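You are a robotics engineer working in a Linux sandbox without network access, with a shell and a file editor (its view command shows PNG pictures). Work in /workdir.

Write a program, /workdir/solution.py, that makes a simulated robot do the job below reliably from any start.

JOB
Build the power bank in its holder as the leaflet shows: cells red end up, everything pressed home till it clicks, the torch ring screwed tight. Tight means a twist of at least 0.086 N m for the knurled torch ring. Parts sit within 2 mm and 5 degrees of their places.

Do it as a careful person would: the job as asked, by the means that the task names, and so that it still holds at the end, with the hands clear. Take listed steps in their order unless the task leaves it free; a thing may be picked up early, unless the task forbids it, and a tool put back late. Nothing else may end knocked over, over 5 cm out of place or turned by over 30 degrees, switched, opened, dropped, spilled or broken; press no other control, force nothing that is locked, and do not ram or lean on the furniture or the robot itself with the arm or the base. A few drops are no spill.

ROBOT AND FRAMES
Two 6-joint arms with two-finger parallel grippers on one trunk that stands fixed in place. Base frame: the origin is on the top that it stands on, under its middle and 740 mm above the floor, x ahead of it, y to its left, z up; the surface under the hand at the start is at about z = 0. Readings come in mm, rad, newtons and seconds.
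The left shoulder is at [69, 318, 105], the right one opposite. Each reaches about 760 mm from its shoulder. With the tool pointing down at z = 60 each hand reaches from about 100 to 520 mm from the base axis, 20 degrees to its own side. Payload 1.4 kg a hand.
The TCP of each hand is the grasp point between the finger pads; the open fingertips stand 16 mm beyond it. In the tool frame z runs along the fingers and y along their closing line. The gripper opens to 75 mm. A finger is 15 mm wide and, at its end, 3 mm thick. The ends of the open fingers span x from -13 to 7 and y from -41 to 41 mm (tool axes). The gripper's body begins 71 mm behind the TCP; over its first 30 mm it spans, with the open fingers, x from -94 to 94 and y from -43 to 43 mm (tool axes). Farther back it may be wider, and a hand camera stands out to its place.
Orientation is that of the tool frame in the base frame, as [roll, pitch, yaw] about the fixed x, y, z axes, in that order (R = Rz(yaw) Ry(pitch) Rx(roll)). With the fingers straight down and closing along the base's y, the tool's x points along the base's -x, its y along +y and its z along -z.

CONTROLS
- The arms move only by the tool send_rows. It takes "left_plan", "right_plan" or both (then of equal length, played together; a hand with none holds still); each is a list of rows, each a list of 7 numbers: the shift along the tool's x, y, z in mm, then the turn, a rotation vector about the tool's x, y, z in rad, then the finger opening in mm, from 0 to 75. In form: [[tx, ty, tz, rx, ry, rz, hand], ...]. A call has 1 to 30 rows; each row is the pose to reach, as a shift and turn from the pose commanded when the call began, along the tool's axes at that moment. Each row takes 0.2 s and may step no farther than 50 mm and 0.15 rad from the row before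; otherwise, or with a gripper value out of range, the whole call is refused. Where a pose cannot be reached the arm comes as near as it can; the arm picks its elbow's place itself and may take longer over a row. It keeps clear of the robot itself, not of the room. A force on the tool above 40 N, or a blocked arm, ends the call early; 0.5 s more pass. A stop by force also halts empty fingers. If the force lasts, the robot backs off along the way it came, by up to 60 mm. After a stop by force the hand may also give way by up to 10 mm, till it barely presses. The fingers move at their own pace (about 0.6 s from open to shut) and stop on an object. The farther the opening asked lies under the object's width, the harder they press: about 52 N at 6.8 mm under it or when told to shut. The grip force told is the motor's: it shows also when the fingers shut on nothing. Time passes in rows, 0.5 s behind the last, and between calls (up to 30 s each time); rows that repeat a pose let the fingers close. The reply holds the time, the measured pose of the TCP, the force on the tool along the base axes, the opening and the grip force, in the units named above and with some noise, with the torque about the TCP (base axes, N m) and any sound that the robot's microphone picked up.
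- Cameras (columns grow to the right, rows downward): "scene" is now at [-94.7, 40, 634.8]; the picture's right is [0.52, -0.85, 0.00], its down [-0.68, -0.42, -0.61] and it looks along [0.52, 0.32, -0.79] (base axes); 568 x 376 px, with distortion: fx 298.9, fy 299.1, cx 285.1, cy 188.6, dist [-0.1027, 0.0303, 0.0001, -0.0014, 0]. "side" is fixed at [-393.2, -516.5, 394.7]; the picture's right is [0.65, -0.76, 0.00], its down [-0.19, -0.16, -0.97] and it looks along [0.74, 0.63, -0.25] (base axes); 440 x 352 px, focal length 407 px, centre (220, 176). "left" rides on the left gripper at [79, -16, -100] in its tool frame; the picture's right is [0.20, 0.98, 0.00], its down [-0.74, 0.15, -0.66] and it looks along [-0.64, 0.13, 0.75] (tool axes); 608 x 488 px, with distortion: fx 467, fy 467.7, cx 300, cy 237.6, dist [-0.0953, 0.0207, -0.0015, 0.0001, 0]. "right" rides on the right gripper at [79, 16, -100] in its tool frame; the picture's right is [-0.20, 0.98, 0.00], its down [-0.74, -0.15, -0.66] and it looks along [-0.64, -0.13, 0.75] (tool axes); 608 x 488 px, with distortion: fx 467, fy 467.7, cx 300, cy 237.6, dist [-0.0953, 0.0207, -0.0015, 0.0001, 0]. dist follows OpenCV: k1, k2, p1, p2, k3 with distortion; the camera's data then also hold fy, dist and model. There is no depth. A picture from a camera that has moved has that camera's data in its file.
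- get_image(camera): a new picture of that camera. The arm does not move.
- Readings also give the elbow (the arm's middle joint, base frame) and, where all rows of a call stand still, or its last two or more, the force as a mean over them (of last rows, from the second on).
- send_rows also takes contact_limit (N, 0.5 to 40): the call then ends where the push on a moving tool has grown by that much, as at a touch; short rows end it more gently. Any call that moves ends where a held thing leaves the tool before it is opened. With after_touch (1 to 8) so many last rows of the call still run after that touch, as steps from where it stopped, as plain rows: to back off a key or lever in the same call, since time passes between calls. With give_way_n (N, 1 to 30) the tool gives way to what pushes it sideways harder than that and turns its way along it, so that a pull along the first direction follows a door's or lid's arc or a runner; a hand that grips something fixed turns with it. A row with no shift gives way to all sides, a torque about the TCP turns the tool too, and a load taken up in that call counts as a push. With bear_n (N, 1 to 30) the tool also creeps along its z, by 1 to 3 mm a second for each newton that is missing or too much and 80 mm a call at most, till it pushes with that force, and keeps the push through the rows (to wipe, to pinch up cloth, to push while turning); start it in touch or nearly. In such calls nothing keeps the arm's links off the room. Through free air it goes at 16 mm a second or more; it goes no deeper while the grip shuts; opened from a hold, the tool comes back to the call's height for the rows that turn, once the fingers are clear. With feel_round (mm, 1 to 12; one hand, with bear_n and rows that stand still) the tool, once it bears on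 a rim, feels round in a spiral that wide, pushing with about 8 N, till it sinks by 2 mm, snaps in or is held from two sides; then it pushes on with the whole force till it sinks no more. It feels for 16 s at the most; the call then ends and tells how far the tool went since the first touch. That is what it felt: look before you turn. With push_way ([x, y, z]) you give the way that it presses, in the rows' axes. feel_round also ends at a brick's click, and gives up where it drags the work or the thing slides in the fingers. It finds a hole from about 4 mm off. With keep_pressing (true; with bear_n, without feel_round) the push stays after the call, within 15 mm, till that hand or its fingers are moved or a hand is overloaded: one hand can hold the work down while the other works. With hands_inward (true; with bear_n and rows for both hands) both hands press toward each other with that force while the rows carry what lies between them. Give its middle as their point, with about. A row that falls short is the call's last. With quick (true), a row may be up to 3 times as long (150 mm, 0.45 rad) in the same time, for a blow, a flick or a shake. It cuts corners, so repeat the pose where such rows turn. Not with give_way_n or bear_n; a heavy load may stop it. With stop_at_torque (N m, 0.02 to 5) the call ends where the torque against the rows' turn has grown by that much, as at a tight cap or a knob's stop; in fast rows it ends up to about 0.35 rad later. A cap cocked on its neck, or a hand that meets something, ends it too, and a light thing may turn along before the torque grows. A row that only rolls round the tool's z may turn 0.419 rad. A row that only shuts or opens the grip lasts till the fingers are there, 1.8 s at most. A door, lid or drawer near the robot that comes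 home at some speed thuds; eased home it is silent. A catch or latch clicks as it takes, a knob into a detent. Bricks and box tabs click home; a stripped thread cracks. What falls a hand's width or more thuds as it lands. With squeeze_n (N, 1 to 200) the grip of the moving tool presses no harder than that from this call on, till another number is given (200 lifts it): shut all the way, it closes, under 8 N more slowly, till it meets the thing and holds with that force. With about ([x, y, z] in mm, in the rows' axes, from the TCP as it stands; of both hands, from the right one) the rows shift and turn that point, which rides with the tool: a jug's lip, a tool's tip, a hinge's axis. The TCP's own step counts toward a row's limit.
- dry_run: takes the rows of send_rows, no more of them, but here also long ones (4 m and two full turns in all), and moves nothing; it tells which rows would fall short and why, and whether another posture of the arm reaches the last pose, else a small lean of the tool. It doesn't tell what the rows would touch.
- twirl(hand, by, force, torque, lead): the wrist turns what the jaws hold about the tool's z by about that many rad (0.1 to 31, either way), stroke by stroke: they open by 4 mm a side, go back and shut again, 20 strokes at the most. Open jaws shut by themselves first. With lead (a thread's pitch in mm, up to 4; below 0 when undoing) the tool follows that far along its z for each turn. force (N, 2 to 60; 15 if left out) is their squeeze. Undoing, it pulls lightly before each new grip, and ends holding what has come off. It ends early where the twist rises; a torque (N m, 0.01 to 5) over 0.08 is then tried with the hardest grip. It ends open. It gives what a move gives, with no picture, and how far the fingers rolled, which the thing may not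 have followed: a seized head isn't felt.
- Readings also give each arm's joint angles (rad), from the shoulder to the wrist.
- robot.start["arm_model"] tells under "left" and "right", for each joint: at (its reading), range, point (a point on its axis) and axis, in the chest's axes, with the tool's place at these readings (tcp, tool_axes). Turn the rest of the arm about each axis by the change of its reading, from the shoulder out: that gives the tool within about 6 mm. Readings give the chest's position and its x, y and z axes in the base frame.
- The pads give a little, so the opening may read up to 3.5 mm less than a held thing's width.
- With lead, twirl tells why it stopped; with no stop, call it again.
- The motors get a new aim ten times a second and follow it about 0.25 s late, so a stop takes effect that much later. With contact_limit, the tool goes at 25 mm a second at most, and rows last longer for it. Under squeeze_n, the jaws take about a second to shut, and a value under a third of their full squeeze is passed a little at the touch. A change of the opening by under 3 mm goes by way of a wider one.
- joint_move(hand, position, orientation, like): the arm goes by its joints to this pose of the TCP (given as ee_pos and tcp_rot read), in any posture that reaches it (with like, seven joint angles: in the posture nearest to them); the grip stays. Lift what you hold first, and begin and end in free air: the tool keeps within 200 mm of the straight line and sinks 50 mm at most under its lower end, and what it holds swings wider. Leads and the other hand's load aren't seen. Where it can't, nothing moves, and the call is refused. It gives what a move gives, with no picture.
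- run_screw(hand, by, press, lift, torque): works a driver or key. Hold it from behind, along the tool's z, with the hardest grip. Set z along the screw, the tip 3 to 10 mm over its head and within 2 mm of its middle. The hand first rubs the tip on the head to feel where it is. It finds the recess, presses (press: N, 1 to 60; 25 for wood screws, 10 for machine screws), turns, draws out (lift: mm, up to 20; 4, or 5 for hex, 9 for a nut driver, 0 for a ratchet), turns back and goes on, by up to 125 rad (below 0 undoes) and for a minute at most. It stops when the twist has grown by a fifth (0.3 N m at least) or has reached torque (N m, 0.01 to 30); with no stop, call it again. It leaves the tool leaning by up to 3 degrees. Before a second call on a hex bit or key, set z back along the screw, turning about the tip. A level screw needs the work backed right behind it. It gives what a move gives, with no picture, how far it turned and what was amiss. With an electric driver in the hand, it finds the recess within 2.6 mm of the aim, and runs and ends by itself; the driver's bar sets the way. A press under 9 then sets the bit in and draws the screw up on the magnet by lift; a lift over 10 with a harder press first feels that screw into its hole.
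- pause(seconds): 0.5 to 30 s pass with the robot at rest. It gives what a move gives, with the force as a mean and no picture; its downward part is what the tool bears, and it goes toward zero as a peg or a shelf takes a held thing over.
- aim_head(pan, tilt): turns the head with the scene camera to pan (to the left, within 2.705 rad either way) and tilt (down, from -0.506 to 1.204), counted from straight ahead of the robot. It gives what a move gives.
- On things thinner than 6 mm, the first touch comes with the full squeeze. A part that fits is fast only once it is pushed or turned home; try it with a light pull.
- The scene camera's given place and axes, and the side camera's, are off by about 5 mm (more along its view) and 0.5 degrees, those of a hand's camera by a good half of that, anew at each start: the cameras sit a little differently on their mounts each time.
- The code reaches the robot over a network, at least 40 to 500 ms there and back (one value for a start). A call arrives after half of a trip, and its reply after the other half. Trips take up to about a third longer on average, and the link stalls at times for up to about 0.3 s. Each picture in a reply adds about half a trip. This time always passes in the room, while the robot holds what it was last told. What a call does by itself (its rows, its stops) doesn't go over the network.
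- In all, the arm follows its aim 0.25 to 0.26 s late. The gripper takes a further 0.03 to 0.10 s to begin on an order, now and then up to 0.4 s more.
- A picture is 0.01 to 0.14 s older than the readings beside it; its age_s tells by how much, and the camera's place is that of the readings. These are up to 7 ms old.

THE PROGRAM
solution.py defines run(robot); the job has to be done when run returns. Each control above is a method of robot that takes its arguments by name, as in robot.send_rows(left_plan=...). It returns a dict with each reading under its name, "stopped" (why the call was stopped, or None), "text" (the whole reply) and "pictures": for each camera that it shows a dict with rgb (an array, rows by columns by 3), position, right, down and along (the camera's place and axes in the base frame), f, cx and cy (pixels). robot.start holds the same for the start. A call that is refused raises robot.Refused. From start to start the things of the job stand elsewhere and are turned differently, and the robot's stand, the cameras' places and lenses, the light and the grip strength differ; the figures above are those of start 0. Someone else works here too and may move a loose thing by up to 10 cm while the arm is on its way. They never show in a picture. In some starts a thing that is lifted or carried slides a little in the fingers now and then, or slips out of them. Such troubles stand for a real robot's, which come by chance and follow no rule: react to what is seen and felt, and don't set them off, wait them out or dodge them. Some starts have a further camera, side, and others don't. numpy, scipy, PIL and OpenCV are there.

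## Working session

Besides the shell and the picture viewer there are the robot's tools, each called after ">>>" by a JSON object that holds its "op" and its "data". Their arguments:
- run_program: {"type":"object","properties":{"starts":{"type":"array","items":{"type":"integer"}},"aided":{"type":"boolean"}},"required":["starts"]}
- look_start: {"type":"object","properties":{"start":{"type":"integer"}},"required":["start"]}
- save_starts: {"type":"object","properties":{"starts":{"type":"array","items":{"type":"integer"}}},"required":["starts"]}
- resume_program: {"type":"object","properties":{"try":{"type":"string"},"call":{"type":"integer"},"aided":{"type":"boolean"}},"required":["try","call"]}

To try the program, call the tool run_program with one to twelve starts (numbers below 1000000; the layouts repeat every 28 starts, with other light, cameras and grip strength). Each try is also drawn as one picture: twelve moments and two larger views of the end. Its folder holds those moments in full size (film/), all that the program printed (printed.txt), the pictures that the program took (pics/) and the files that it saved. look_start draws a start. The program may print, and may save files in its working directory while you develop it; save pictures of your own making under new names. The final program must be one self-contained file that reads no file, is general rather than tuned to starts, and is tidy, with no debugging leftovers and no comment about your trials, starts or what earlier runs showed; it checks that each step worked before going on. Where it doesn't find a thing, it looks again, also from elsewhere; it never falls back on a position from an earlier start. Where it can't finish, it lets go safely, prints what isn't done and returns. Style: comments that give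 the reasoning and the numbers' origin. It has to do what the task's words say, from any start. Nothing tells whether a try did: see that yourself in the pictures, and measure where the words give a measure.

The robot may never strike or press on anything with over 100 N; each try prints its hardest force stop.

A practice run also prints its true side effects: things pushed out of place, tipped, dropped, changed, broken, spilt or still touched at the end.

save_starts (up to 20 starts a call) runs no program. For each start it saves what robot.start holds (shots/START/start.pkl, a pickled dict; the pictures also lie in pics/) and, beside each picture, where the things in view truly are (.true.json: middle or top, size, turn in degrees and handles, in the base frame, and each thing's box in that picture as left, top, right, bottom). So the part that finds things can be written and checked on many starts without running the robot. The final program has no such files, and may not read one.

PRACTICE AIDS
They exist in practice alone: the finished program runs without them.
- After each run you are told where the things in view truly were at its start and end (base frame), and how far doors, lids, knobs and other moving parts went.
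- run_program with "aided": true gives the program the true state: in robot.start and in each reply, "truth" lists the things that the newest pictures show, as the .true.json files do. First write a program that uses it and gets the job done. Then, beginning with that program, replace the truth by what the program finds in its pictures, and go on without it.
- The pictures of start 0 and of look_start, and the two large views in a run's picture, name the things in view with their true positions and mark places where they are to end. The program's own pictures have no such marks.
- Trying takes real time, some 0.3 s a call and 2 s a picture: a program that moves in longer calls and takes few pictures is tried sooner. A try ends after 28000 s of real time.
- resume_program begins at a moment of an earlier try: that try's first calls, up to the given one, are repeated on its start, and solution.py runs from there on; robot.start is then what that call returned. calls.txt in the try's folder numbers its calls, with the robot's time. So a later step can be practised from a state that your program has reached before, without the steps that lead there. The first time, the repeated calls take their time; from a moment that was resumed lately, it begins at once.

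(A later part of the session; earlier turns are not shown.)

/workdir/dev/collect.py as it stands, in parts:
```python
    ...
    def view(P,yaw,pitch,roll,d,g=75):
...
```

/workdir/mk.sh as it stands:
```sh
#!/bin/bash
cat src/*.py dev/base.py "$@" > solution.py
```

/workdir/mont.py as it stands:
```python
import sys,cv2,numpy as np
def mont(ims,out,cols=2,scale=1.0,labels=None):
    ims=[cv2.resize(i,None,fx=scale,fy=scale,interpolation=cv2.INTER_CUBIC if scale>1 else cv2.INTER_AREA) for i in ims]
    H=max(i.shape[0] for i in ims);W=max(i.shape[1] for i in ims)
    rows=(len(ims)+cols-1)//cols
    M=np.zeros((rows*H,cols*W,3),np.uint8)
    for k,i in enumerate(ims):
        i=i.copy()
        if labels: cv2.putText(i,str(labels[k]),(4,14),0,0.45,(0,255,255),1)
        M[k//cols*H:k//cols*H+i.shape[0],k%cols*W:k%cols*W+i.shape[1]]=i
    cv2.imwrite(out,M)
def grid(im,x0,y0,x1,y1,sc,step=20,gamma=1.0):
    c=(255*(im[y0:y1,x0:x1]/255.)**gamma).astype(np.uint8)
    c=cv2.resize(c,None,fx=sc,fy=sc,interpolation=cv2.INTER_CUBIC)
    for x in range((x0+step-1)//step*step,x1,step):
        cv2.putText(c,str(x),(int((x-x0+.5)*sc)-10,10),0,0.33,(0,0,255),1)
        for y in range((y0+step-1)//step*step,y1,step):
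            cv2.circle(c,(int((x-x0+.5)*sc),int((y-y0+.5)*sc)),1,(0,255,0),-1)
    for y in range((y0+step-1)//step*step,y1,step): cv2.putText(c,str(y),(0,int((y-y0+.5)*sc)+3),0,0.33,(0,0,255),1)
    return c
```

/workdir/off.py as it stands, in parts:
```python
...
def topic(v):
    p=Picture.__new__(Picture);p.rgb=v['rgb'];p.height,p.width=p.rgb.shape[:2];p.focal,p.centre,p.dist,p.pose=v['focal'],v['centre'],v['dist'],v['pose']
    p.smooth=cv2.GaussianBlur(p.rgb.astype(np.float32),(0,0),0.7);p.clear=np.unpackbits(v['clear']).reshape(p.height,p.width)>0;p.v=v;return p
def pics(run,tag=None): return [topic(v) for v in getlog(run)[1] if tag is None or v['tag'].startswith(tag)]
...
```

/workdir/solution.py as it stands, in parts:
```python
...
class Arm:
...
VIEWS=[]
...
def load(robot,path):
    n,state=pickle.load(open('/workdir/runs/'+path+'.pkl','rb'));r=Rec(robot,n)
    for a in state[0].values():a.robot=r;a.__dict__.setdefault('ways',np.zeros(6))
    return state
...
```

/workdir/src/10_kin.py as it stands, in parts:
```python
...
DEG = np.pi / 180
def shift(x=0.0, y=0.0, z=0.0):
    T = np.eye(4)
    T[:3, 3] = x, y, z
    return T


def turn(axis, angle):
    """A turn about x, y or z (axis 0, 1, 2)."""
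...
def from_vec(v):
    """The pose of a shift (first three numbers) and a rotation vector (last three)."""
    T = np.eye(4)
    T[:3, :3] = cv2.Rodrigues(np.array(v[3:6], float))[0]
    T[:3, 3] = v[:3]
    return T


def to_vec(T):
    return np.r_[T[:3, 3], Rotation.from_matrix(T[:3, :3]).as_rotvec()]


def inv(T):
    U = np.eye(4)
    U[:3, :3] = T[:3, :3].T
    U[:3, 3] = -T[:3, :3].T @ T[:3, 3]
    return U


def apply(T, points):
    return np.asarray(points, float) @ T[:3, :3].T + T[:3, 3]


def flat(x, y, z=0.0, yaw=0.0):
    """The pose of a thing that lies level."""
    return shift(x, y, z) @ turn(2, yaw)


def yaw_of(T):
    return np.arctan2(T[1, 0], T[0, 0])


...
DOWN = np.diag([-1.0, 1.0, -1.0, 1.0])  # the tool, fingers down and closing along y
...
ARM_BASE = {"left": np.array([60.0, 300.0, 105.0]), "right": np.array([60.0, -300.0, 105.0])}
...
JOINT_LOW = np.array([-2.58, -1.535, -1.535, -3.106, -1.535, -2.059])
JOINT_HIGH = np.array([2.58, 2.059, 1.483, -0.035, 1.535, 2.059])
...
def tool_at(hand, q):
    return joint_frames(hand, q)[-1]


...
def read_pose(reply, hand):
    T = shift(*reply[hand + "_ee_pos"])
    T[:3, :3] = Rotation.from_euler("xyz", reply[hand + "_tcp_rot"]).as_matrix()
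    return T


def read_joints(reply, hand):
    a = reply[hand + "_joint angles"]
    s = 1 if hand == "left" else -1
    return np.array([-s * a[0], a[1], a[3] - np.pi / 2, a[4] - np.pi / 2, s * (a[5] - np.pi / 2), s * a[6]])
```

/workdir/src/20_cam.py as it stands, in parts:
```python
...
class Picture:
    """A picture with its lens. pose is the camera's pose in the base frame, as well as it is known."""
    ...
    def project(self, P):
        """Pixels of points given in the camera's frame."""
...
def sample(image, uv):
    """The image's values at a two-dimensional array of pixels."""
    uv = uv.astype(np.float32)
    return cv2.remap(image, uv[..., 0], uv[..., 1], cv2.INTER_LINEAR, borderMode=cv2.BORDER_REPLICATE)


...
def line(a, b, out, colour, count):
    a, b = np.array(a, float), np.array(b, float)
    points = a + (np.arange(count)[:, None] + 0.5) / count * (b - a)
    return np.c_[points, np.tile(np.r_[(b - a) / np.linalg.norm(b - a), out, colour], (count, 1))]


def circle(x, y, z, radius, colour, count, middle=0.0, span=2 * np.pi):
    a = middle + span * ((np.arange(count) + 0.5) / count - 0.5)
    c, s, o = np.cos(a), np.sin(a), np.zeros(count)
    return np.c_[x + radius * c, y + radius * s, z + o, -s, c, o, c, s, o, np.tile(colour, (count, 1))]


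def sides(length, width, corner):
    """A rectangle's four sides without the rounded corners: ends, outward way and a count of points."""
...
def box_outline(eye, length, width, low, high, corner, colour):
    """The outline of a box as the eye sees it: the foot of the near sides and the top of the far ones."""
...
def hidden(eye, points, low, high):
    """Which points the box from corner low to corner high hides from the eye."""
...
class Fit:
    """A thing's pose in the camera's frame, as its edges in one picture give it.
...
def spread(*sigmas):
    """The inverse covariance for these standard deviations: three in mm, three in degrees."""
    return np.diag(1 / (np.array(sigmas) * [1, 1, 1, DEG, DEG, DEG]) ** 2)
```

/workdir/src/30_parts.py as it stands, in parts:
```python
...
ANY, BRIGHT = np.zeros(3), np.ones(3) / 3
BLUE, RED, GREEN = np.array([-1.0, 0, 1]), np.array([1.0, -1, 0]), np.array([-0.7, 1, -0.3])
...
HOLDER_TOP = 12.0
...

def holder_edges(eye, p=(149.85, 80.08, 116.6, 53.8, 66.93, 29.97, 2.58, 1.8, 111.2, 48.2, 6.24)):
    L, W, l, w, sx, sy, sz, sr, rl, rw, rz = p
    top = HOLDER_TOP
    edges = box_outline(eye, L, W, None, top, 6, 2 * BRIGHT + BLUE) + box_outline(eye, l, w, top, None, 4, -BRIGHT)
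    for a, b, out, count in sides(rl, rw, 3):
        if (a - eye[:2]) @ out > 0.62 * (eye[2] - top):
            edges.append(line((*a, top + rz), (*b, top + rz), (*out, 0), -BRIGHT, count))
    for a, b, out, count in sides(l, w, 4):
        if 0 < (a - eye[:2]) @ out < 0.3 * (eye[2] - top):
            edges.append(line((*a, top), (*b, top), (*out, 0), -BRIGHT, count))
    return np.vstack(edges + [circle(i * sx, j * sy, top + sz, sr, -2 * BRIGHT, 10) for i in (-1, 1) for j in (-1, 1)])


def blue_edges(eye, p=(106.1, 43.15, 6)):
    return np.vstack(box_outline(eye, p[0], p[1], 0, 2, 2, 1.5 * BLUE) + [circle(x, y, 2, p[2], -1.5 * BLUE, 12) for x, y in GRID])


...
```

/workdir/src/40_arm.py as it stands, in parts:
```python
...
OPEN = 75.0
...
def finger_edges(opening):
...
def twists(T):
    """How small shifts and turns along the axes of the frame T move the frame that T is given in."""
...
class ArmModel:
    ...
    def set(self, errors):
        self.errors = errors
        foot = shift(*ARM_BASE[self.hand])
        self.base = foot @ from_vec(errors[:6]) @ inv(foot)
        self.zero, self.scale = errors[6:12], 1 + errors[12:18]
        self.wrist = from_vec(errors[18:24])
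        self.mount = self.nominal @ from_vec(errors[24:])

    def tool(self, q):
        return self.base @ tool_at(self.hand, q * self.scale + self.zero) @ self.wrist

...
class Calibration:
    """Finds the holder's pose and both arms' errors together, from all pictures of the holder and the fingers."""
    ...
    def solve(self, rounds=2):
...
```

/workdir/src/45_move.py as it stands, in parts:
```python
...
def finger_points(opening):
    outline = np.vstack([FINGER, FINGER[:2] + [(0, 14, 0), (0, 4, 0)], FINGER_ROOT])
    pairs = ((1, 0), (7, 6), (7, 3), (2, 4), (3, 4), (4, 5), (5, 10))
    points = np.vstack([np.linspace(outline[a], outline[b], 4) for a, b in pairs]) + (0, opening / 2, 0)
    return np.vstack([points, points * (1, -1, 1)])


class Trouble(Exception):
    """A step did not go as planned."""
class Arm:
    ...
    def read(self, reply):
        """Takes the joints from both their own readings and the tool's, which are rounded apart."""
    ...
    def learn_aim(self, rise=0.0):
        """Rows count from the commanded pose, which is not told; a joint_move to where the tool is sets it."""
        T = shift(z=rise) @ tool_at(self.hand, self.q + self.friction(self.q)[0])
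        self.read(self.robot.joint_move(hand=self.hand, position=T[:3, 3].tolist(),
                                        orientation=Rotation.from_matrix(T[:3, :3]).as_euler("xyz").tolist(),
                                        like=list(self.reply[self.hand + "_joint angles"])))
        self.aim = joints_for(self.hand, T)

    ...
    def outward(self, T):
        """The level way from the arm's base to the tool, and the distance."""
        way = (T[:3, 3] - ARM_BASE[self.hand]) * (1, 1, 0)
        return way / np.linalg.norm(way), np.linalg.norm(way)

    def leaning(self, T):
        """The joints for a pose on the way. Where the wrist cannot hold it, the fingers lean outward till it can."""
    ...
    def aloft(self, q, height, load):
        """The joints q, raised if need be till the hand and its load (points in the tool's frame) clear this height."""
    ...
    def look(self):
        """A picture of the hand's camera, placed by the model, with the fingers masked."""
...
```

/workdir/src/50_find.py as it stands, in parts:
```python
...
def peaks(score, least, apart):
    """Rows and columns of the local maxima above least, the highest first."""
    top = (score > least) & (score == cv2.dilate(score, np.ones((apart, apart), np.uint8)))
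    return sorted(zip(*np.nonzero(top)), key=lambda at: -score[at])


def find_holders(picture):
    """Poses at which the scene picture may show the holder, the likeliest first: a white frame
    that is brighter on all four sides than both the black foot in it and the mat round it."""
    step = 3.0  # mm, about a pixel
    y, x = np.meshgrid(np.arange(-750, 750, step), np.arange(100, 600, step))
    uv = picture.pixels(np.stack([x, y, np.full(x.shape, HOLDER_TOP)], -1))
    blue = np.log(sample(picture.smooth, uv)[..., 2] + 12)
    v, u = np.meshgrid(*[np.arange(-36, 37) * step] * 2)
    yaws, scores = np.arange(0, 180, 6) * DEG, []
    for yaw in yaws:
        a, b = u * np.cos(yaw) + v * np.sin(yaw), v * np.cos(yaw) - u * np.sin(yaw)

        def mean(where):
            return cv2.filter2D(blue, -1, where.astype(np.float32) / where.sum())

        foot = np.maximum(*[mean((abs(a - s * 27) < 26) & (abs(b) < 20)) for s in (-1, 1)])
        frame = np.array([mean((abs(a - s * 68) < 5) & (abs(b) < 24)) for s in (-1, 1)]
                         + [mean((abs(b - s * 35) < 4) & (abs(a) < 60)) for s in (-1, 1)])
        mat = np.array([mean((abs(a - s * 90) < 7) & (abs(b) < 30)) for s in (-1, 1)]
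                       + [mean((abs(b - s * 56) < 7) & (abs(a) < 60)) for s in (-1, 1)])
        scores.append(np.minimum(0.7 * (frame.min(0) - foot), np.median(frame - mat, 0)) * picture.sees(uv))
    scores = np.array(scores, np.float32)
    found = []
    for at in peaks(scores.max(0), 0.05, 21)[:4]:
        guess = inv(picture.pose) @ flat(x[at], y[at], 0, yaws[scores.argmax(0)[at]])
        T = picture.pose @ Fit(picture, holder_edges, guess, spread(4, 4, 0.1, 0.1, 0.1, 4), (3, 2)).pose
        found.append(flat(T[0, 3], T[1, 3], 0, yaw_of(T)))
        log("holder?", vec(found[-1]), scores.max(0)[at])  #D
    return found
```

```bash
cd /workdir && python3 - <<'E'
s=open('src/50_find.py').read()
i=s.index('    for at in peaks(scores.max(0)')
s=s[:i]+'''    for at in peaks(scores.max(0), 0.2, 21)[:4]:
        guess = inv(picture.pose) @ flat(x[at], y[at], 0, yaws[scores.argmax(0)[at]])
        fit = Fit(picture, holder_edges, guess, spread(4, 4, 0.1, 0.1, 0.1, 4), (3, 2))
        T = picture.pose @ fit.pose
        found.append((scores.max(0)[at] * fit.share, flat(T[0, 3], T[1, 3], 0, yaw_of(T))))
        log("holder?", vec(found[-1][1]), round(scores.max(0)[at], 2), round(fit.share, 2))  #D
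    return [T for _, T in sorted(found, key=lambda pair: -pair[0])]
'''
open('src/50_find.py','w').write(s)
E
python3 t8.py 2>&1 | sed -E 's/ +/ /g; s/ 0\. 0\. 0\.//; s/holder\?//; s/\[[^]]*\]/|/' | tr '\n' ' ' | sed 's/runs/\n/g'
cat > src/55_bench.py <<'E'


# ----------------------------------------------------------------------------
# The work bench: where the holder and the parts are.
# ----------------------------------------------------------------------------
class Bench:
    # The hand's views of the holder for calibrating: the tool's yaw, outward lean and sideways lean (degrees)
    # and the camera's distance. They turn each wrist joint both ways and keep the fingers above the parts.
    VANTAGES = ((-90, 0, 0, 250), (-50, 15, 10, 260), (0, 0, -15, 240), (0, 5, 10, 270), (50, -12, 0, 225),
                (100, 10, 10, 240), (80, 0, 0, 225))

    def __init__(self, robot):
        self.robot = robot
        self.arms = [Arm(robot, hand) for hand in ARM_BASE]
        self.lenses = {}  # a picture of each hand, to tell what it would see from elsewhere
        self.calibration, self.calibrated = None, set()
        self.busy = None  # the arm that is not parked
        self.things = []  # the loose parts
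        self.stack = 19.0  # the height of the work in the holder

    @property
    def holder(self):
        return self.calibration.holder

    @property
    def ceiling(self):
        """The height above which the hand and its load may cross: the tallest part, the sleeve, stands 80 high."""
        return max(95.0, self.stack + 12)

    def park(self):
        if self.busy:
            self.busy.travel(PARKED, self.ceiling)
        self.busy = None

    def travel(self, arm, q):
        if arm is not self.busy:
            self.park()
        self.busy = arm
        arm.travel(q, self.ceiling)

    def find_holder(self):
        for arm in self.arms:
            arm.learn_aim(rise=15)
            self.travel(arm, PARKED)
            self.busy, self.lenses[arm] = None, arm.look()
        pan = self.robot.start["head pan, tilt"][0]
        for aside in (0.0, -0.6, 0.6):
            self.robot.aim_head(pan=pan + aside, tilt=0.98)
            for guess in find_holders(Picture(self.robot.get_image(camera="scene")["pictures"]["scene"]))[:2]:
                for arm in self.arms:
                    arm.model.set(0 * arm.model.errors)
                self.calibration = Calibration([arm.model for arm in self.arms], guess)
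                self.arms.sort(key=lambda arm: arm.outward(guess)[1])
                if self.calibrate(self.arms[0]):
                    return
        raise Trouble("the holder was not found")

    def calibrate(self, arm):
        """Looks at the holder from several sides, first from high up. Tells whether it is there."""
        middle = apply(self.holder, [(0, 0, HOLDER_TOP)])
        corners = apply(self.holder, [(x, y, HOLDER_TOP) for x in (-75, 0, 75) for y in (-40, 0, 40)])
        arm.opening = OPEN
        if not any([self.view_holder(arm, q) for _, q in self.overviews(corners, [arm], times=2)[:2]]):
            return False
        way = arm.outward(self.holder)[0]
        for yaw, out, side, distance in self.VANTAGES:
            T = turn(2, np.arctan2(way[1], way[0])) @ turn(1, -out * DEG) @ turn(0, side * DEG) @ turn(2, yaw * DEG) @ DOWN
            ahead = apply(T @ arm.model.mount, [(0, -0.22 * distance, distance)])  # in the picture's free half
            self.view_holder(arm, arm.aloft(arm.leaning(shift(*(middle - ahead)[0]) @ T), self.ceiling, finger_points(OPEN)))
        self.calibrated.add(arm)
        log("errors", arm.hand, (arm.model.errors / arm.model.SIGMA).round(1), vec(self.holder))  #D
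        return True

    def view_holder(self, arm, q):
        """Adds a picture of the fingers and the holder to the calibration. Tells whether the holder was in it."""
        self.travel(arm, q)
        picture, calibration = arm.look(), self.calibration
        first = not any(model is arm.model for model, *_ in calibration.holder_views)
        masked, picture.clear = picture.clear, np.ones_like(picture.clear)
        J = twists(inv(arm.model.mount))
        fit = Fit(picture, lambda eye: finger_edges(OPEN), inv(arm.model.mount), J.T @ spread(2, 2, 3, 0.3, 0.3, 0.3) @ J,
                  (20, 16, 12, 8, 5, 3, 2) if first else (6, 3, 2))
        if fit.share > 0.5:
            calibration.finger_views.append((arm.model, fit))
        fingers = fit.share  #D
        picture.clear = masked
        guess, prior = calibration.prior(arm.model, arm.q)
        offsets = np.arange(-32, 33, 8) if first else (-8, 0, 8)
        fit = max((Fit(picture, lambda eye: holder_edges(eye, self.stack), guess, prior / 4, (14, 8, 5, 3, 2), guess @ shift(x, y))
                   for x in offsets for y in offsets), key=lambda fit: fit.count)
        keep(arm, picture, "holder", fit=fit.pose)  #D
        log("cal", round(fingers, 2), round(fit.share, 2), fit.count, vec(inv(guess) @ fit.pose))  #D
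        if fit.share < 0.62 or fit.count < 40:
            return False
        calibration.holder_views.append((arm.model, arm.q, fit))
        calibration.solve(3)
        return True

    def lookouts(self, arm):
        """Postures in which the hand's camera looks down from 300 to 400 mm, near the arm or farther out."""
        for swing in range(-140, 141, 7):
            for shoulder, elbow, lean in ((-12, 17, 0), (2, -10, 14), (8, -32, 30)):
                for side in (-1, 1):
                    q = np.array([swing, shoulder, elbow, -lean - shoulder - elbow, 22 * side, -90 * side]) * DEG
                    if self.clearance(apply(arm.model.tool(q), BODY), self.fixtures()) > 45:
                        yield q

    def overviews(self, points, arms, times=1, skip=0):
        """Few lookouts that show each point so many times; with skip, others than the first choices."""
        choices, shown = [], []
        for arm in arms:
            lens = self.lenses[arm]
            margin = cv2.distanceTransform(np.pad(lens.clear, 1).astype(np.uint8), cv2.DIST_L2, 3)
            for q in self.lookouts(arm):
                P = apply(inv(arm.model.tool(q) @ arm.model.mount), points)
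                choices.append((arm, q))
                shown.append(np.clip(sample(margin, lens.project(P)[None] + 1)[0] / 30, 0, 3) * (P[:, 2] < 520))
        shown = np.array(shown)
        shown = np.where(shown > 1, 1 + 0.01 * shown, 0)
        picked, wanted = [], np.zeros(len(points))
        for turn_number in range(skip + times):
            wanted = np.maximum(wanted, 0 if skip else -9) + 1
            while (shown @ (wanted > 0)).max() > 0.004 * len(points):
                best = (shown @ (wanted > 0)).argmax()
                wanted -= shown[best] > 0
                shown[best] = 0
                picked += [choices[best]] * (turn_number >= skip)
        return picked

    def fixtures(self):
        """What the hand must keep off besides the parts, as boxes (pose and size). The room is only trusted
        to be free over the job's mat, which reaches 255 mm behind the holder, and 150 mm to its sides."""
        x, y = self.holder[:2, 3]
        return [(shift(5, 0), (115, 115, 50)), (shift(10, 0) @ turn(1, -0.2), (50, 50, 700)),  # the head's post
                (shift(x + 270, y) @ turn(1, 0.2) @ shift(200), (400, 3000, 900)),  # the leaflet, which leans back
                (shift(x, y + 750), (3000, 400, 900))]

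    @staticmethod
    def clearance(points, boxes):
        """The least distance of the points from the boxes; below 0 inside one."""
        least = np.inf
        for pose, size in boxes:
            out = abs(apply(inv(pose), points) - (0, 0, size[2] / 2)) - np.array(size) / 2
            least = min(least, (np.linalg.norm(np.maximum(out, 0), axis=1) + np.minimum(out.max(1), 0)).min())
        return least

    def zone(self):
        """Points all over the stretch of table on which the job's parts may lie."""
        x, y = self.holder[:2, 3]
        points = np.array([(a, b, 30.0) for a in np.arange(-30, x + 320, 25) for b in np.arange(y - 420, y + 360, 25)])
        return points[np.min([np.linalg.norm(points[:, :2] - base[:2], axis=1) for base in [*ARM_BASE.values(), (0, 0)]], 0) > 70]
E
python3 - <<'E'
s=open('/workdir/src/30_parts.py').read()
i=s.index('def holder_edges');j=s.index('def blue_edges')
s=s[:i]+'''def holder_edges(eye, stack=0.0):
    """The white plate, its four screws and the black foot with its rim, less what the work on it hides."""
    top = HOLDER_TOP
    edges = box_outline(eye, 149.85, 80.08, None, top, 6, 2 * BRIGHT + BLUE)
    edges += box_outline(eye, 116.6, 53.8, top, None, 4, -BRIGHT)
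    for a, b, out, count in sides(111.2, 48.2, 3):
        if (a - eye[:2]) @ out > 0.62 * (eye[2] - top):
            edges.append(line((*a, top + 6.24), (*b, top + 6.24), (*out, 0), -BRIGHT, count))
    for a, b, out, count in sides(116.6, 53.8, 4):
        if 0 < (a - eye[:2]) @ out < 0.3 * (eye[2] - top):
            edges.append(line((*a, top), (*b, top), (*out, 0), -BRIGHT, count))
    edges = np.vstack(edges + [circle(x, y, top + 2.58, 1.8, -2 * BRIGHT, 10) for x in (-66.93, 66.93) for y in (-29.97, 29.97)])
    half = (59, 27.5) if stack > 90 else (54.5, 23)  # with the sleeve or without
    return edges[~hidden(eye, edges[:, :3], (-half[0], -half[1], 20), (*half, stack + 1))] if stack > 20 else edges


'''+s[j:]
open('/workdir/src/30_parts.py','w').write(s)
E
cat > dev/base.py <<'E'


import pickle,os,time,traceback
cv2.setNumThreads(1)
np.set_printoptions(precision=2,suppress=True,linewidth=250)
LOG=[];VIEWS=[]
def log(*a):
    with open('log.txt','a') as f: print(*a,file=f)
def vec(T): return to_vec(T)*[1,1,1,1/DEG,1/DEG,1/DEG]
class Rec:
    def __init__(s,robot,n0=0): s.r=robot;s.start=robot.start;s.Refused=robot.Refused;s.n=n0
    def __getstate__(s): return {'n':s.n}
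    def __setstate__(s,d): s.__dict__.update(d)
    def __getattr__(s,n):
        if n.startswith('__'): raise AttributeError(n)
        def f(**k):
            r=getattr(s.r,n)(**k);s.n+=1
            LOG.append((s.n,n,{a:b for a,b in k.items() if 'plan' not in a},{a:b for a,b in r.items() if a not in('pictures','text')}))
            ex={a:b for a,b in r.items() if not a.startswith(('left_','right_','chest','head','stops so')) and a not in('pictures','text','truth','clock','taken') and 'joints allow' not in a and b}
            if ex: log('   #',s.n,n,str(ex)[:330])
            return r
        return f
def keep(arm,p,tag,**k):
    if not hasattr(p,'jpg'): p.jpg=cv2.imencode('.jpg',p.rgb[:,:,::-1],[cv2.IMWRITE_JPEG_QUALITY,96,cv2.IMWRITE_JPEG_SAMPLING_FACTOR,cv2.IMWRITE_JPEG_SAMPLING_FACTOR_444])[1]
    VIEWS.append(dict(tag=tag,n=arm.robot.n,jpg=p.jpg,focal=p.focal,centre=p.centre,dist=p.dist,pose=p.pose,clear=cv2.imencode('.png',p.clear.astype(np.uint8))[1],q=arm.q,width=arm.width,hand=arm.hand,mount=arm.model.mount,**k))
def run(robot):
    import sys,types
    m=types.ModuleType('sol');m.__dict__.update(globals());sys.modules['sol']=m
    for v in list(globals().values()):
        if isinstance(v,(type,types.FunctionType)) and v.__module__==__name__: v.__module__='sol'
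    t=time.time()
    try: main(Rec(robot))
    except Exception: log(traceback.format_exc());print(traceback.format_exc()[-300:])
    finally: log('end',len(LOG),'calls',round(time.time()-t),'s, cpu',round(time.process_time()));pickle.dump((LOG,VIEWS),open('log.pkl','wb'))
E
cat > dev/s1.py <<'E'
def main(robot):
    b=Bench(robot);b.find_holder();z=b.zone()
    first=b.overviews(z,b.arms);both=b.overviews(z,b.arms,2);log(len(first),len(both))
    if any(a is b.arms[1] for a,_ in first) and b.arms[1].outward(b.holder)[1]<540: b.calibrate(b.arms[1])
    for k,(arm,q) in sorted(enumerate(both),key=lambda v:(v[1][0] is not b.busy,v[1][1][5],v[1][1][0]*v[1][1][5])):
        try: b.travel(arm,q)
        except Trouble as t: log('TROUBLE',q/DEG,t);arm.learn_aim();continue
        keep(arm,arm.look(),'survey',first=k<len(first),holder=b.holder)
E
python3 - <<'E'
s=open('/workdir/off.py').read()
s=s.replace("p.rgb=v['rgb'];","p.rgb=v['rgb'] if 'rgb' in v else cv2.imdecode(v['jpg'],1)[:,:,::-1].copy();").replace("p.clear=np.unpackbits(v['clear']).reshape(p.height,p.width)>0","p.clear=(np.unpackbits(v['clear']).reshape(p.height,p.width) if 'rgb' in v else cv2.imdecode(v['clear'],0))>0")
s+='''
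class Mock:
    """kinematic stand-in for checking the code's flow"""
    Refused=ValueError
    def __init__(s,n=0):
        s.start=pickle.load(open(f'/workdir/shots/{n}/start.pkl','rb'));s.r={k:v for k,v in s.start.items() if k!='pictures'};s.n=0;s.rows=0
    def put(s,h,T,like=None):
        q=least_squares(lambda q:to_vec(inv(T)@tool_at(h,q))*[1,1,1,200,200,200],read_joints(s.r,h)).x;g=1 if h=='left' else -1
        if (q<JOINT_LOW).any() or (q>JOINT_HIGH).any(): print('LIMIT',q/DEG)
        s.r[h+'_ee_pos']=T[:3,3];s.r[h+'_tcp_rot']=Rotation.from_matrix(T[:3,:3]).as_euler('xyz');s.r[h+'_joint angles']=[-g*q[0],q[1],0,q[2]+np.pi/2,q[3]+np.pi/2,g*q[4]+np.pi/2,g*q[5]]
    def joint_move(s,hand,position,orientation,like):
        s.put(hand,read_pose({'a_ee_pos':position,'a_tcp_rot':orientation},'a'));return dict(s.r,stopped=None)
    def send_rows(s,**k):
        h='left' if 'left_plan' in k else 'right';T=P=read_pose(s.r,h)
        for r in k[h+'_plan']:
            U=T@from_vec(r);v=to_vec(inv(P)@U);P=U;s.rows+=1
            if np.linalg.norm(v[:3])>50 or np.linalg.norm(v[3:])>.15: print('REFUSED',v)
            s.put(h,U)
        return dict(s.r,stopped=None)
    def get_image(s,camera): return {'pictures':s.start['pictures']}
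    def aim_head(s,**k): return {}
    def dry_run(s,**k): return {}
def bench(H,cls=None):
    b=(cls or Bench)(Rec(Mock()))
    for arm in b.arms: arm.learn_aim(15);b.lenses[arm]=arm.look()
    b.calibration=Calibration([a.model for a in b.arms],H);b.arms.sort(key=lambda a:a.outward(H)[1]);return b
'''
open('/workdir/off.py','w').write(s)
E
cat > t8.py <<'E'
from off import *
for H in(flat(315,330,0,1.57),flat(315,-60,0,1.57),flat(225,330,0,1.57),flat(253,480,0,1.57)):
    b=bench(H);z=b.zone();t=time.time()
    for k in(1,2):
        o=b.overviews(z,b.arms,k);print(len(o),round(time.time()-t,1),[(a.hand[0],*(q/DEG)[[0,1,4]].round().astype(int).tolist()) for a,q in o] if k==1 else '')
b=bench(flat(315,330,0,1.57));Bench.view_holder=lambda s,a,q:(s.travel(a,q),print(q/DEG,a.pose[:3,3],s.robot.r.rows),1)
for a in b.arms:b.travel(a,PARKED)
b.calibrate(b.arms[0]);print([k for k in b.robot.start if 'head' in k])
E
python3 t8.py
```

```text
/007_start0  | 0.51 0.84  | 0.47 0.42  | 0.31 0.46  | 0.31 0.24  - 1.4  | 0.5 0.8  | 0.3 0.11  | 0.29 0.22  | 0.24 0.11  - 1.4 
/007_start1  | 0.51 0.81  | 0.27 0.2  | 0.22 0.34  - 1.4  | 0.54 0.86  | 0.28 0.18  | 0.22 0.05  | 0.21 0.16  - 1.4 
/007_start11  | 0.54 0.74  | 0.52 0.32  | 0.35 0.41  | 0.31 0.59  - 1.4  | 0.52 0.72  | 0.38 0.36  | 0.27 0.23  - 1.4 
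/007_start13  | 0.49 0.72  | 0.42 0.4  | 0.36 0.4  | 0.3 0.16  - 1.3  | 0.5 0.72  | 0.41 0.36  | 0.28 0.27  | 0.28 0.26  - 1.3 
/007_start14  | 0.52 0.76  | 0.49 0.29  | 0.39 0.3  | 0.32 0.5  - 1.4  | 0.5 0.74  | 0.33 0.3  | 0.28 0.25  | 0.21 0.2  - 1.3 
/007_start16  | 0.52 0.37  | 0.51 0.72  | 0.37 0.28  | 0.32 0.36  - 1.3  | 0.51 0.7  | 0.32 0.33  | 0.3 0.36  | 0.26 0.08  - 1.3 
/007_start18  | 0.61 0.81  | 0.37 0.35  | 0.36 0.52  | 0.32 0.41  - 1.4  | 0.62 0.85  | 0.36 0.28  | 0.32 0.49  - 1.4 
/007_start20  | 0.51 0.8  | 0.35 0.18  | 0.25 0.37  | 0.24 0.36  - 1.3  | 0.53 0.86  | 0.34 0.15  | 0.24 0.24  - 1.3 
/007_start23  | 0.57 0.3  | 0.49 0.77  | 0.32 0.2  | 0.25 0.43  - 1.3  | 0.59 0.24  | 0.49 0.8  | 0.3 0.19  | 0.2 0.18  - 1.4 
/007_start24  | 0.56 0.78  | 0.43 0.41  | 0.35 0.31  | 0.33 0.33  - 1.4  | 0.51 0.77  | 0.39 0.28  | 0.31 0.34  | 0.29 0.32  - 1.4 
/007_start26  | 0.53 0.77  | 0.47 0.27  | 0.37 0.37  | 0.27 0.16  - 1.4  | 0.51 0.78  | 0.36 0.33  | 0.25 0.33  | 0.24 0.24  - 1.4 
/007_start5  | 0.55 0.82  | 0.41 0.36  | 0.34 0.28  | 0.31 0.21  - 1.4  | 0.55 0.78  | 0.34 0.33  | 0.3 0.24  | 0.29 0.23  - 1.4    # 1 joint_move {'arm_model': {'left': {'at': [-1.08472, 0.38153, 0.0, 1.41895, 1.3282, 1.57568, -1.07826], 'range': [[-2.58309, 3.01942], [-1.53589, 2.05949], [0.0, 0.0], [0.03491, 3.05433], [-1.53589, 1.53589], [0.03491, 3.10669], [-2.05949, 2.05949]], 'point': [[60.0, 300.0, -40.9], [69.4, 317.7, 0.0], [69.4, 317.7, 0.0], [115.3, 404.6, 245.
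   # 3 joint_move {'arm_model': {'left': {'at': [-1.08472, 0.38153, 0.0, 1.41895, 1.3282, 1.57568, -1.07826], 'range': [[-2.58309, 3.01942], [-1.53589, 2.05949], [0.0, 0.0], [0.03491, 3.05433], [-1.53589, 1.53589], [0.03491, 3.10669], [-2.05949, 2.05949]], 'point': [[60.0, 300.0, -40.9], [69.4, 317.7, 0.0], [69.4, 317.7, 0.0], [115.3, 404.6, 245.
17 0.1 [('r', 49, 8, 22), ('l', 21, 2, 22), ('r', 91, 2, -22), ('l', -21, 8, -22), ('l', 63, 2, -22), ('l', 70, -12, 22), ('l', 21, 8, -22), ('r', 49, 2, 22), ('r', 84, 8, -22), ('l', 105, -12, -22), ('l', 0, 8, -22), ('l', 42, 8, -22), ('r', 21, 8, 22), ('l', 98, 2, -22), ('l', -91, 2, 22), ('l', 21, -12, 22), ('l', -140, -12, -22)]
31 0.3 
   # 1 joint_move {'arm_model': {'left': {'at': [-1.08472, 0.38153, 0.0, 1.41895, 1.3282, 1.57568, -1.07826], 'range': [[-2.58309, 3.01942], [-1.53589, 2.05949], [0.0, 0.0], [0.03491, 3.05433], [-1.53589, 1.53589], [0.03491, 3.10669], [-2.05949, 2.05949]], 'point': [[60.0, 300.0, -40.9], [69.4, 317.7, 0.0], [69.4, 317.7, 0.0], [115.3, 404.6, 245.
   # 3 joint_move {'arm_model': {'left': {'at': [-1.08472, 0.38153, 0.0, 1.41895, 1.3282, 1.57568, -1.07826], 'range': [[-2.58309, 3.01942], [-1.53589, 2.05949], [0.0, 0.0], [0.03491, 3.05433], [-1.53589, 1.53589], [0.03491, 3.10669], [-2.05949, 2.05949]], 'point': [[60.0, 300.0, -40.9], [69.4, 317.7, 0.0], [69.4, 317.7, 0.0], [115.3, 404.6, 245.
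19 0.1 [('l', -56, 2, 22), ('l', -84, 2, 22), ('l', -14, 8, -22), ('r', -7, 8, 22), ('r', 70, 8, 22), ('r', -21, 2, 22), ('r', 70, 2, -22), ('l', -70, 8, -22), ('r', -28, -12, -22), ('r', 14, 8, 22), ('l', -56, -12, -22), ('r', -112, -12, 22), ('l', -21, 2, 22), ('l', -91, 2, 22), ('l', -91, 8, 22), ('l', -70, 2, 22), ('r', 84, 8, -22), ('r', 140, -12, 22), ('r', -84, -12, -22)]
32 0.2 
   # 1 joint_move {'arm_model': {'left': {'at': [-1.08472, 0.38153, 0.0, 1.41895, 1.3282, 1.57568, -1.07826], 'range': [[-2.58309, 3.01942], [-1.53589, 2.05949], [0.0, 0.0], [0.03491, 3.05433], [-1.53589, 1.53589], [0.03491, 3.10669], [-2.05949, 2.05949]], 'point': [[60.0, 300.0, -40.9], [69.4, 317.7, 0.0], [69.4, 317.7, 0.0], [115.3, 404.6, 245.
   # 3 joint_move {'arm_model': {'left': {'at': [-1.08472, 0.38153, 0.0, 1.41895, 1.3282, 1.57568, -1.07826], 'range': [[-2.58309, 3.01942], [-1.53589, 2.05949], [0.0, 0.0], [0.03491, 3.05433], [-1.53589, 1.53589], [0.03491, 3.10669], [-2.05949, 2.05949]], 'point': [[60.0, 300.0, -40.9], [69.4, 317.7, 0.0], [69.4, 317.7, 0.0], [115.3, 404.6, 245.
16 0.1 [('r', 49, 8, 22), ('l', 49, 2, -22), ('r', 91, 2, -22), ('l', 91, 2, -22), ('l', 35, 8, -22), ('r', 56, 2, -22), ('l', 105, -12, -22), ('r', 84, 8, -22), ('l', -70, 8, -22), ('l', 7, 2, 22), ('r', 35, 8, 22), ('l', 84, -12, 22), ('l', 49, 8, -22), ('l', 28, -12, 22), ('l', -140, -12, -22), ('l', -56, -12, -22)]
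28 0.2 
   # 1 joint_move {'arm_model': {'left': {'at': [-1.08472, 0.38153, 0.0, 1.41895, 1.3282, 1.57568, -1.07826], 'range': [[-2.58309, 3.01942], [-1.53589, 2.05949], [0.0, 0.0], [0.03491, 3.05433], [-1.53589, 1.53589], [0.03491, 3.10669], [-2.05949, 2.05949]], 'point': [[60.0, 300.0, -40.9], [69.4, 317.7, 0.0], [69.4, 317.7, 0.0], [115.3, 404.6, 245.
   # 3 joint_move {'arm_model': {'left': {'at': [-1.08472, 0.38153, 0.0, 1.41895, 1.3282, 1.57568, -1.07826], 'range': [[-2.58309, 3.01942], [-1.53589, 2.05949], [0.0, 0.0], [0.03491, 3.05433], [-1.53589, 1.53589], [0.03491, 3.10669], [-2.05949, 2.05949]], 'point': [[60.0, 300.0, -40.9], [69.4, 317.7, 0.0], [69.4, 317.7, 0.0], [115.3, 404.6, 245.
17 0.1 [('l', 56, 8, -22), ('r', 63, 8, 22), ('l', 91, 2, -22), ('l', 7, 8, -22), ('l', 42, 2, -22), ('l', 105, -12, -22), ('l', 84, 8, -22), ('l', -14, 2, -22), ('r', 91, 2, -22), ('l', 21, 2, 22), ('l', 49, 2, 22), ('r', 91, 8, -22), ('l', 7, 2, 22), ('l', 84, -12, 22), ('l', 0, 8, -22), ('l', 105, 2, -22), ('l', -140, -12, -22)]
29 0.3 
   # 1 joint_move {'arm_model': {'left': {'at': [-1.08472, 0.38153, 0.0, 1.41895, 1.3282, 1.57568, -1.07826], 'range': [[-2.58309, 3.01942], [-1.53589, 2.05949], [0.0, 0.0], [0.03491, 3.05433], [-1.53589, 1.53589], [0.03491, 3.10669], [-2.05949, 2.05949]], 'point': [[60.0, 300.0, -40.9], [69.4, 317.7, 0.0], [69.4, 317.7, 0.0], [115.3, 404.6, 245.
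   # 3 joint_move {'arm_model': {'left': {'at': [-1.08472, 0.38153, 0.0, 1.41895, 1.3282, 1.57568, -1.07826], 'range': [[-2.58309, 3.01942], [-1.53589, 2.05949], [0.0, 0.0], [0.03491, 3.05433], [-1.53589, 1.53589], [0.03491, 3.10669], [-2.05949, 2.05949]], 'point': [[60.0, 300.0, -40.9], [69.4, 317.7, 0.0], [69.4, 317.7, 0.0], [115.3, 404.6, 245.
   # 5 send_rows {'arm_model': {'left': {'at': [-1.08472, 0.38153, 0.0, 1.41895, 1.3282, 1.57568, -1.07826], 'range': [[-2.58309, 3.01942], [-1.53589, 2.05949], [0.0, 0.0], [0.03491, 3.05433], [-1.53589, 1.53589], [0.03491, 3.10669], [-2.05949, 2.05949]], 'point': [[60.0, 300.0, -40.9], [69.4, 317.7, 0.0], [69.4, 317.7, 0.0], [115.3, 404.6, 245.
   # 6 send_rows {'arm_model': {'left': {'at': [-1.08472, 0.38153, 0.0, 1.41895, 1.3282, 1.57568, -1.07826], 'range': [[-2.58309, 3.01942], [-1.53589, 2.05949], [0.0, 0.0], [0.03491, 3.05433], [-1.53589, 1.53589], [0.03491, 3.10669], [-2.05949, 2.05949]], 'point': [[60.0, 300.0, -40.9], [69.4, 317.7, 0.0], [69.4, 317.7, 0.0], [115.3, 404.6, 245.
   # 7 send_rows {'arm_model': {'left': {'at': [-1.08472, 0.38153, 0.0, 1.41895, 1.3282, 1.57568, -1.07826], 'range': [[-2.58309, 3.01942], [-1.53589, 2.05949], [0.0, 0.0], [0.03491, 3.05433], [-1.53589, 1.53589], [0.03491, 3.10669], [-2.05949, 2.05949]], 'point': [[60.0, 300.0, -40.9], [69.4, 317.7, 0.0], [69.4, 317.7, 0.0], [115.3, 404.6, 245.
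   # 8 send_rows {'arm_model': {'left': {'at': [-1.08472, 0.38153, 0.0, 1.41895, 1.3282, 1.57568, -1.07826], 'range': [[-2.58309, 3.01942], [-1.53589, 2.05949], [0.0, 0.0], [0.03491, 3.05433], [-1.53589, 1.53589], [0.03491, 3.10669], [-2.05949, 2.05949]], 'point': [[60.0, 300.0, -40.9], [69.4, 317.7, 0.0], [69.4, 317.7, 0.0], [115.3, 404.6, 245.
   # 9 send_rows {'arm_model': {'left': {'at': [-1.08472, 0.38153, 0.0, 1.41895, 1.3282, 1.57568, -1.07826], 'range': [[-2.58309, 3.01942], [-1.53589, 2.05949], [0.0, 0.0], [0.03491, 3.05433], [-1.53589, 1.53589], [0.03491, 3.10669], [-2.05949, 2.05949]], 'point': [[60.0, 300.0, -40.9], [69.4, 317.7, 0.0], [69.4, 317.7, 0.0], [115.3, 404.6, 245.
[ -7. -12.  17.  -5.  22. -90.] [285.88 376.45 190.6 ] 87
   # 10 send_rows {'arm_model': {'left': {'at': [-1.08472, 0.38153, 0.0, 1.41895, 1.3282, 1.57568, -1.07826], 'range': [[-2.58309, 3.01942], [-1.53589, 2.05949], [0.0, 0.0], [0.03491, 3.05433], [-1.53589, 1.53589], [0.03491, 3.10669], [-2.05949, 2.05949]], 'point': [[60.0, 300.0, -40.9], [69.4, 317.7, 0.0], [69.4, 317.7, 0.0], [115.3, 404.6, 245.
[  0. -12.  17.  -5.  22. -90.] [275.49 401.38 190.22] 93
   # 11 send_rows {'arm_model': {'left': {'at': [-1.08472, 0.38153, 0.0, 1.41895, 1.3282, 1.57568, -1.07826], 'range': [[-2.58309, 3.01942], [-1.53589, 2.05949], [0.0, 0.0], [0.03491, 3.05433], [-1.53589, 1.53589], [0.03491, 3.10669], [-2.05949, 2.05949]], 'point': [[60.0, 300.0, -40.9], [69.4, 317.7, 0.0], [69.4, 317.7, 0.0], [115.3, 404.6, 245.
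[  6.13  -5.2   16.9  -11.7   -0.   -89.42] [299.65 369.75 136.26] 102
   # 12 send_rows {'arm_model': {'left': {'at': [-1.08472, 0.38153, 0.0, 1.41895, 1.3282, 1.57568, -1.07826], 'range': [[-2.58309, 3.01942], [-1.53589, 2.05949], [0.0, 0.0], [0.03491, 3.05433], [-1.53589, 1.53589], [0.03491, 3.10669], [-2.05949, 2.05949]], 'point': [[60.0, 300.0, -40.9], [69.4, 317.7, 0.0], [69.4, 317.7, 0.0], [115.3, 404.6, 245.
[-11.47 -23.4   32.7  -20.48  14.15 -31.89] [244.76 327.52 134.28] 118
   # 13 send_rows {'arm_model': {'left': {'at': [-1.08472, 0.38153, 0.0, 1.41895, 1.3282, 1.57568, -1.07826], 'range': [[-2.58309, 3.01942], [-1.53589, 2.05949], [0.0, 0.0], [0.03491, 3.05433], [-1.53589, 1.53589], [0.03491, 3.10669], [-2.05949, 2.05949]], 'point': [[60.0, 300.0, -40.9], [69.4, 317.7, 0.0], [69.4, 317.7, 0.0], [115.3, 404.6, 245.
[ 20.66   1.04  14.71 -12.05 -14.55 -14.42] [276.26 347.92 125.38] 132
   # 14 send_rows {'arm_model': {'left': {'at': [-1.08472, 0.38153, 0.0, 1.41895, 1.3282, 1.57568, -1.07826], 'range': [[-2.58309, 3.01942], [-1.53589, 2.05949], [0.0, 0.0], [0.03491, 3.05433], [-1.53589, 1.53589], [0.03491, 3.10669], [-2.05949, 2.05949]], 'point': [[60.0, 300.0, -40.9], [69.4, 317.7, 0.0], [69.4, 317.7, 0.0], [115.3, 404.6, 245.
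[ -9.31  -9.07  18.08 -11.03  10.99  16.26] [257.71 287.89 145.51] 141
   # 15 send_rows {'arm_model': {'left': {'at': [-1.08472, 0.38153, 0.0, 1.41895, 1.3282, 1.57568, -1.07826], 'range': [[-2.58309, 3.01942], [-1.53589, 2.05949], [0.0, 0.0], [0.03491, 3.05433], [-1.53589, 1.53589], [0.03491, 3.10669], [-2.05949, 2.05949]], 'point': [[60.0, 300.0, -40.9], [69.4, 317.7, 0.0], [69.4, 317.7, 0.0], [115.3, 404.6, 245.
[ 8.09 13.59  3.6  -7.17  0.04 48.6 ] [325.17 303.83 114.86] 154
   # 16 send_rows {'arm_model': {'left': {'at': [-1.08472, 0.38153, 0.0, 1.41895, 1.3282, 1.57568, -1.07826], 'range': [[-2.58309, 3.01942], [-1.53589, 2.05949], [0.0, 0.0], [0.03491, 3.05433], [-1.53589, 1.53589], [0.03491, 3.10669], [-2.05949, 2.05949]], 'point': [[60.0, 300.0, -40.9], [69.4, 317.7, 0.0], [69.4, 317.7, 0.0], [115.3, 404.6, 245.
[ -4.   -14.09  27.79 -21.67  11.68 110.77] [315.71 275.98 120.42] 168
   # 17 send_rows {'arm_model': {'left': {'at': [-1.08472, 0.38153, 0.0, 1.41895, 1.3282, 1.57568, -1.07826], 'range': [[-2.58309, 3.01942], [-1.53589, 2.05949], [0.0, 0.0], [0.03491, 3.05433], [-1.53589, 1.53589], [0.03491, 3.10669], [-2.05949, 2.05949]], 'point': [[60.0, 300.0, -40.9], [69.4, 317.7, 0.0], [69.4, 317.7, 0.0], [115.3, 404.6, 245.
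[  9.57  -1.34  18.37 -17.04  -0.    77.14] [319.74 299.53 114.09] 177
errors left [0. 0. 0. 0. 0. 0. 0. 0. 0. 0. 0. 0. 0. 0. 0. 0. 0. 0. 0. 0. 0. 0. 0. 0. 0. 0. 0. 0. 0. 0.] [315.   330.     0.     0.     0.    89.95]
['head pan, tilt']
```

```bash
cd /workdir && python3 - <<'E'
s=open('src/55_bench.py').read()
i=s.index('    def overviews');j=s.index('    def fixtures')
s=s[:i]+'''    def overviews(self, points, arms, rounds):
        """Rounds of few lookouts (arm and joints); with each round every point is seen from one place more."""
        choices, shown = [], []
        for arm in arms:
            lens = self.lenses[arm]
            margin = cv2.distanceTransform(np.pad(lens.clear, 1).astype(np.uint8), cv2.DIST_L2, 3)
            for q in self.lookouts(arm):
                P = apply(inv(arm.model.tool(q) @ arm.model.mount), points)
                inside = sample(margin, lens.project(P)[None] + 1)[0]
                choices.append((arm, q))
                shown.append((inside > 30) * (P[:, 2] < 520) * (1 + inside / 3000))
        shown, wanted = np.array(shown), np.zeros(len(points))
        for _ in range(rounds):
            wanted, picked = wanted + 1, []
            while (shown @ (wanted > 0)).max() > 0.004 * len(points):
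                best = (shown @ (wanted > 0)).argmax()
                wanted, shown[best] = wanted - (shown[best] > 0), 0
                picked.append(choices[best])
            yield sorted(picked, key=lambda view: (view[0] is not self.busy, view[1][5], view[1][0] * view[1][5]))

'''+s[j:]
s=s.replace('''        if not any([self.view_holder(arm, q) for _, q in self.overviews(corners, [arm], times=2)[:2]]):''','''        if not any(self.view_holder(*view) for views in self.overviews(corners, [arm], 2) for view in views):''')
s=s.replace('''                if self.calibrate(self.arms[0]):
''','''                if self.calibrate(self.arms[0]):
                    # The other arm joins in only where it is near enough to look at the holder.
                    if self.arms[1].outward(guess)[1] > 540 or not self.calibrate(self.arms[1]):
                        del self.arms[1]
''')
s=s.replace("self.calibration, self.calibrated = None, set()","self.calibration = None").replace("        self.calibrated.add(arm)\n","")
open('src/55_bench.py','w').write(s)
s=open('off.py').read().replace("if k!='pictures'}","if k not in('pictures','arm_model','text')}");open('off.py','w').write(s)
E
cat > dev/s1.py <<'E'
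def main(robot):
    b=Bench(robot);b.find_holder()
    for k,views in enumerate(b.overviews(b.zone(),b.arms,2)):
      for arm,q in views:
        try: b.travel(arm,q)
        except Trouble as t: log('TROUBLE',q/DEG,t);arm.learn_aim();continue
        keep(arm,arm.look(),'survey',first=k==0,holder=b.holder)
E
cat > t8.py <<'E'
from off import *
for H in(flat(315,330,0,1.57),flat(315,-60,0,1.57)):
    b=bench(H)
    if H[1,3]>200: del b.arms[1]
    for o in b.overviews(b.zone(),b.arms,2):
        print(len(o))
        for a,q in o:b.travel(a,q)
    print(b.robot.r.rows)
E
python3 t8.py | cut -c1-150 | head -20; ./mk.sh dev/s1.py
```

```text
20
16
448
19
13
802
```

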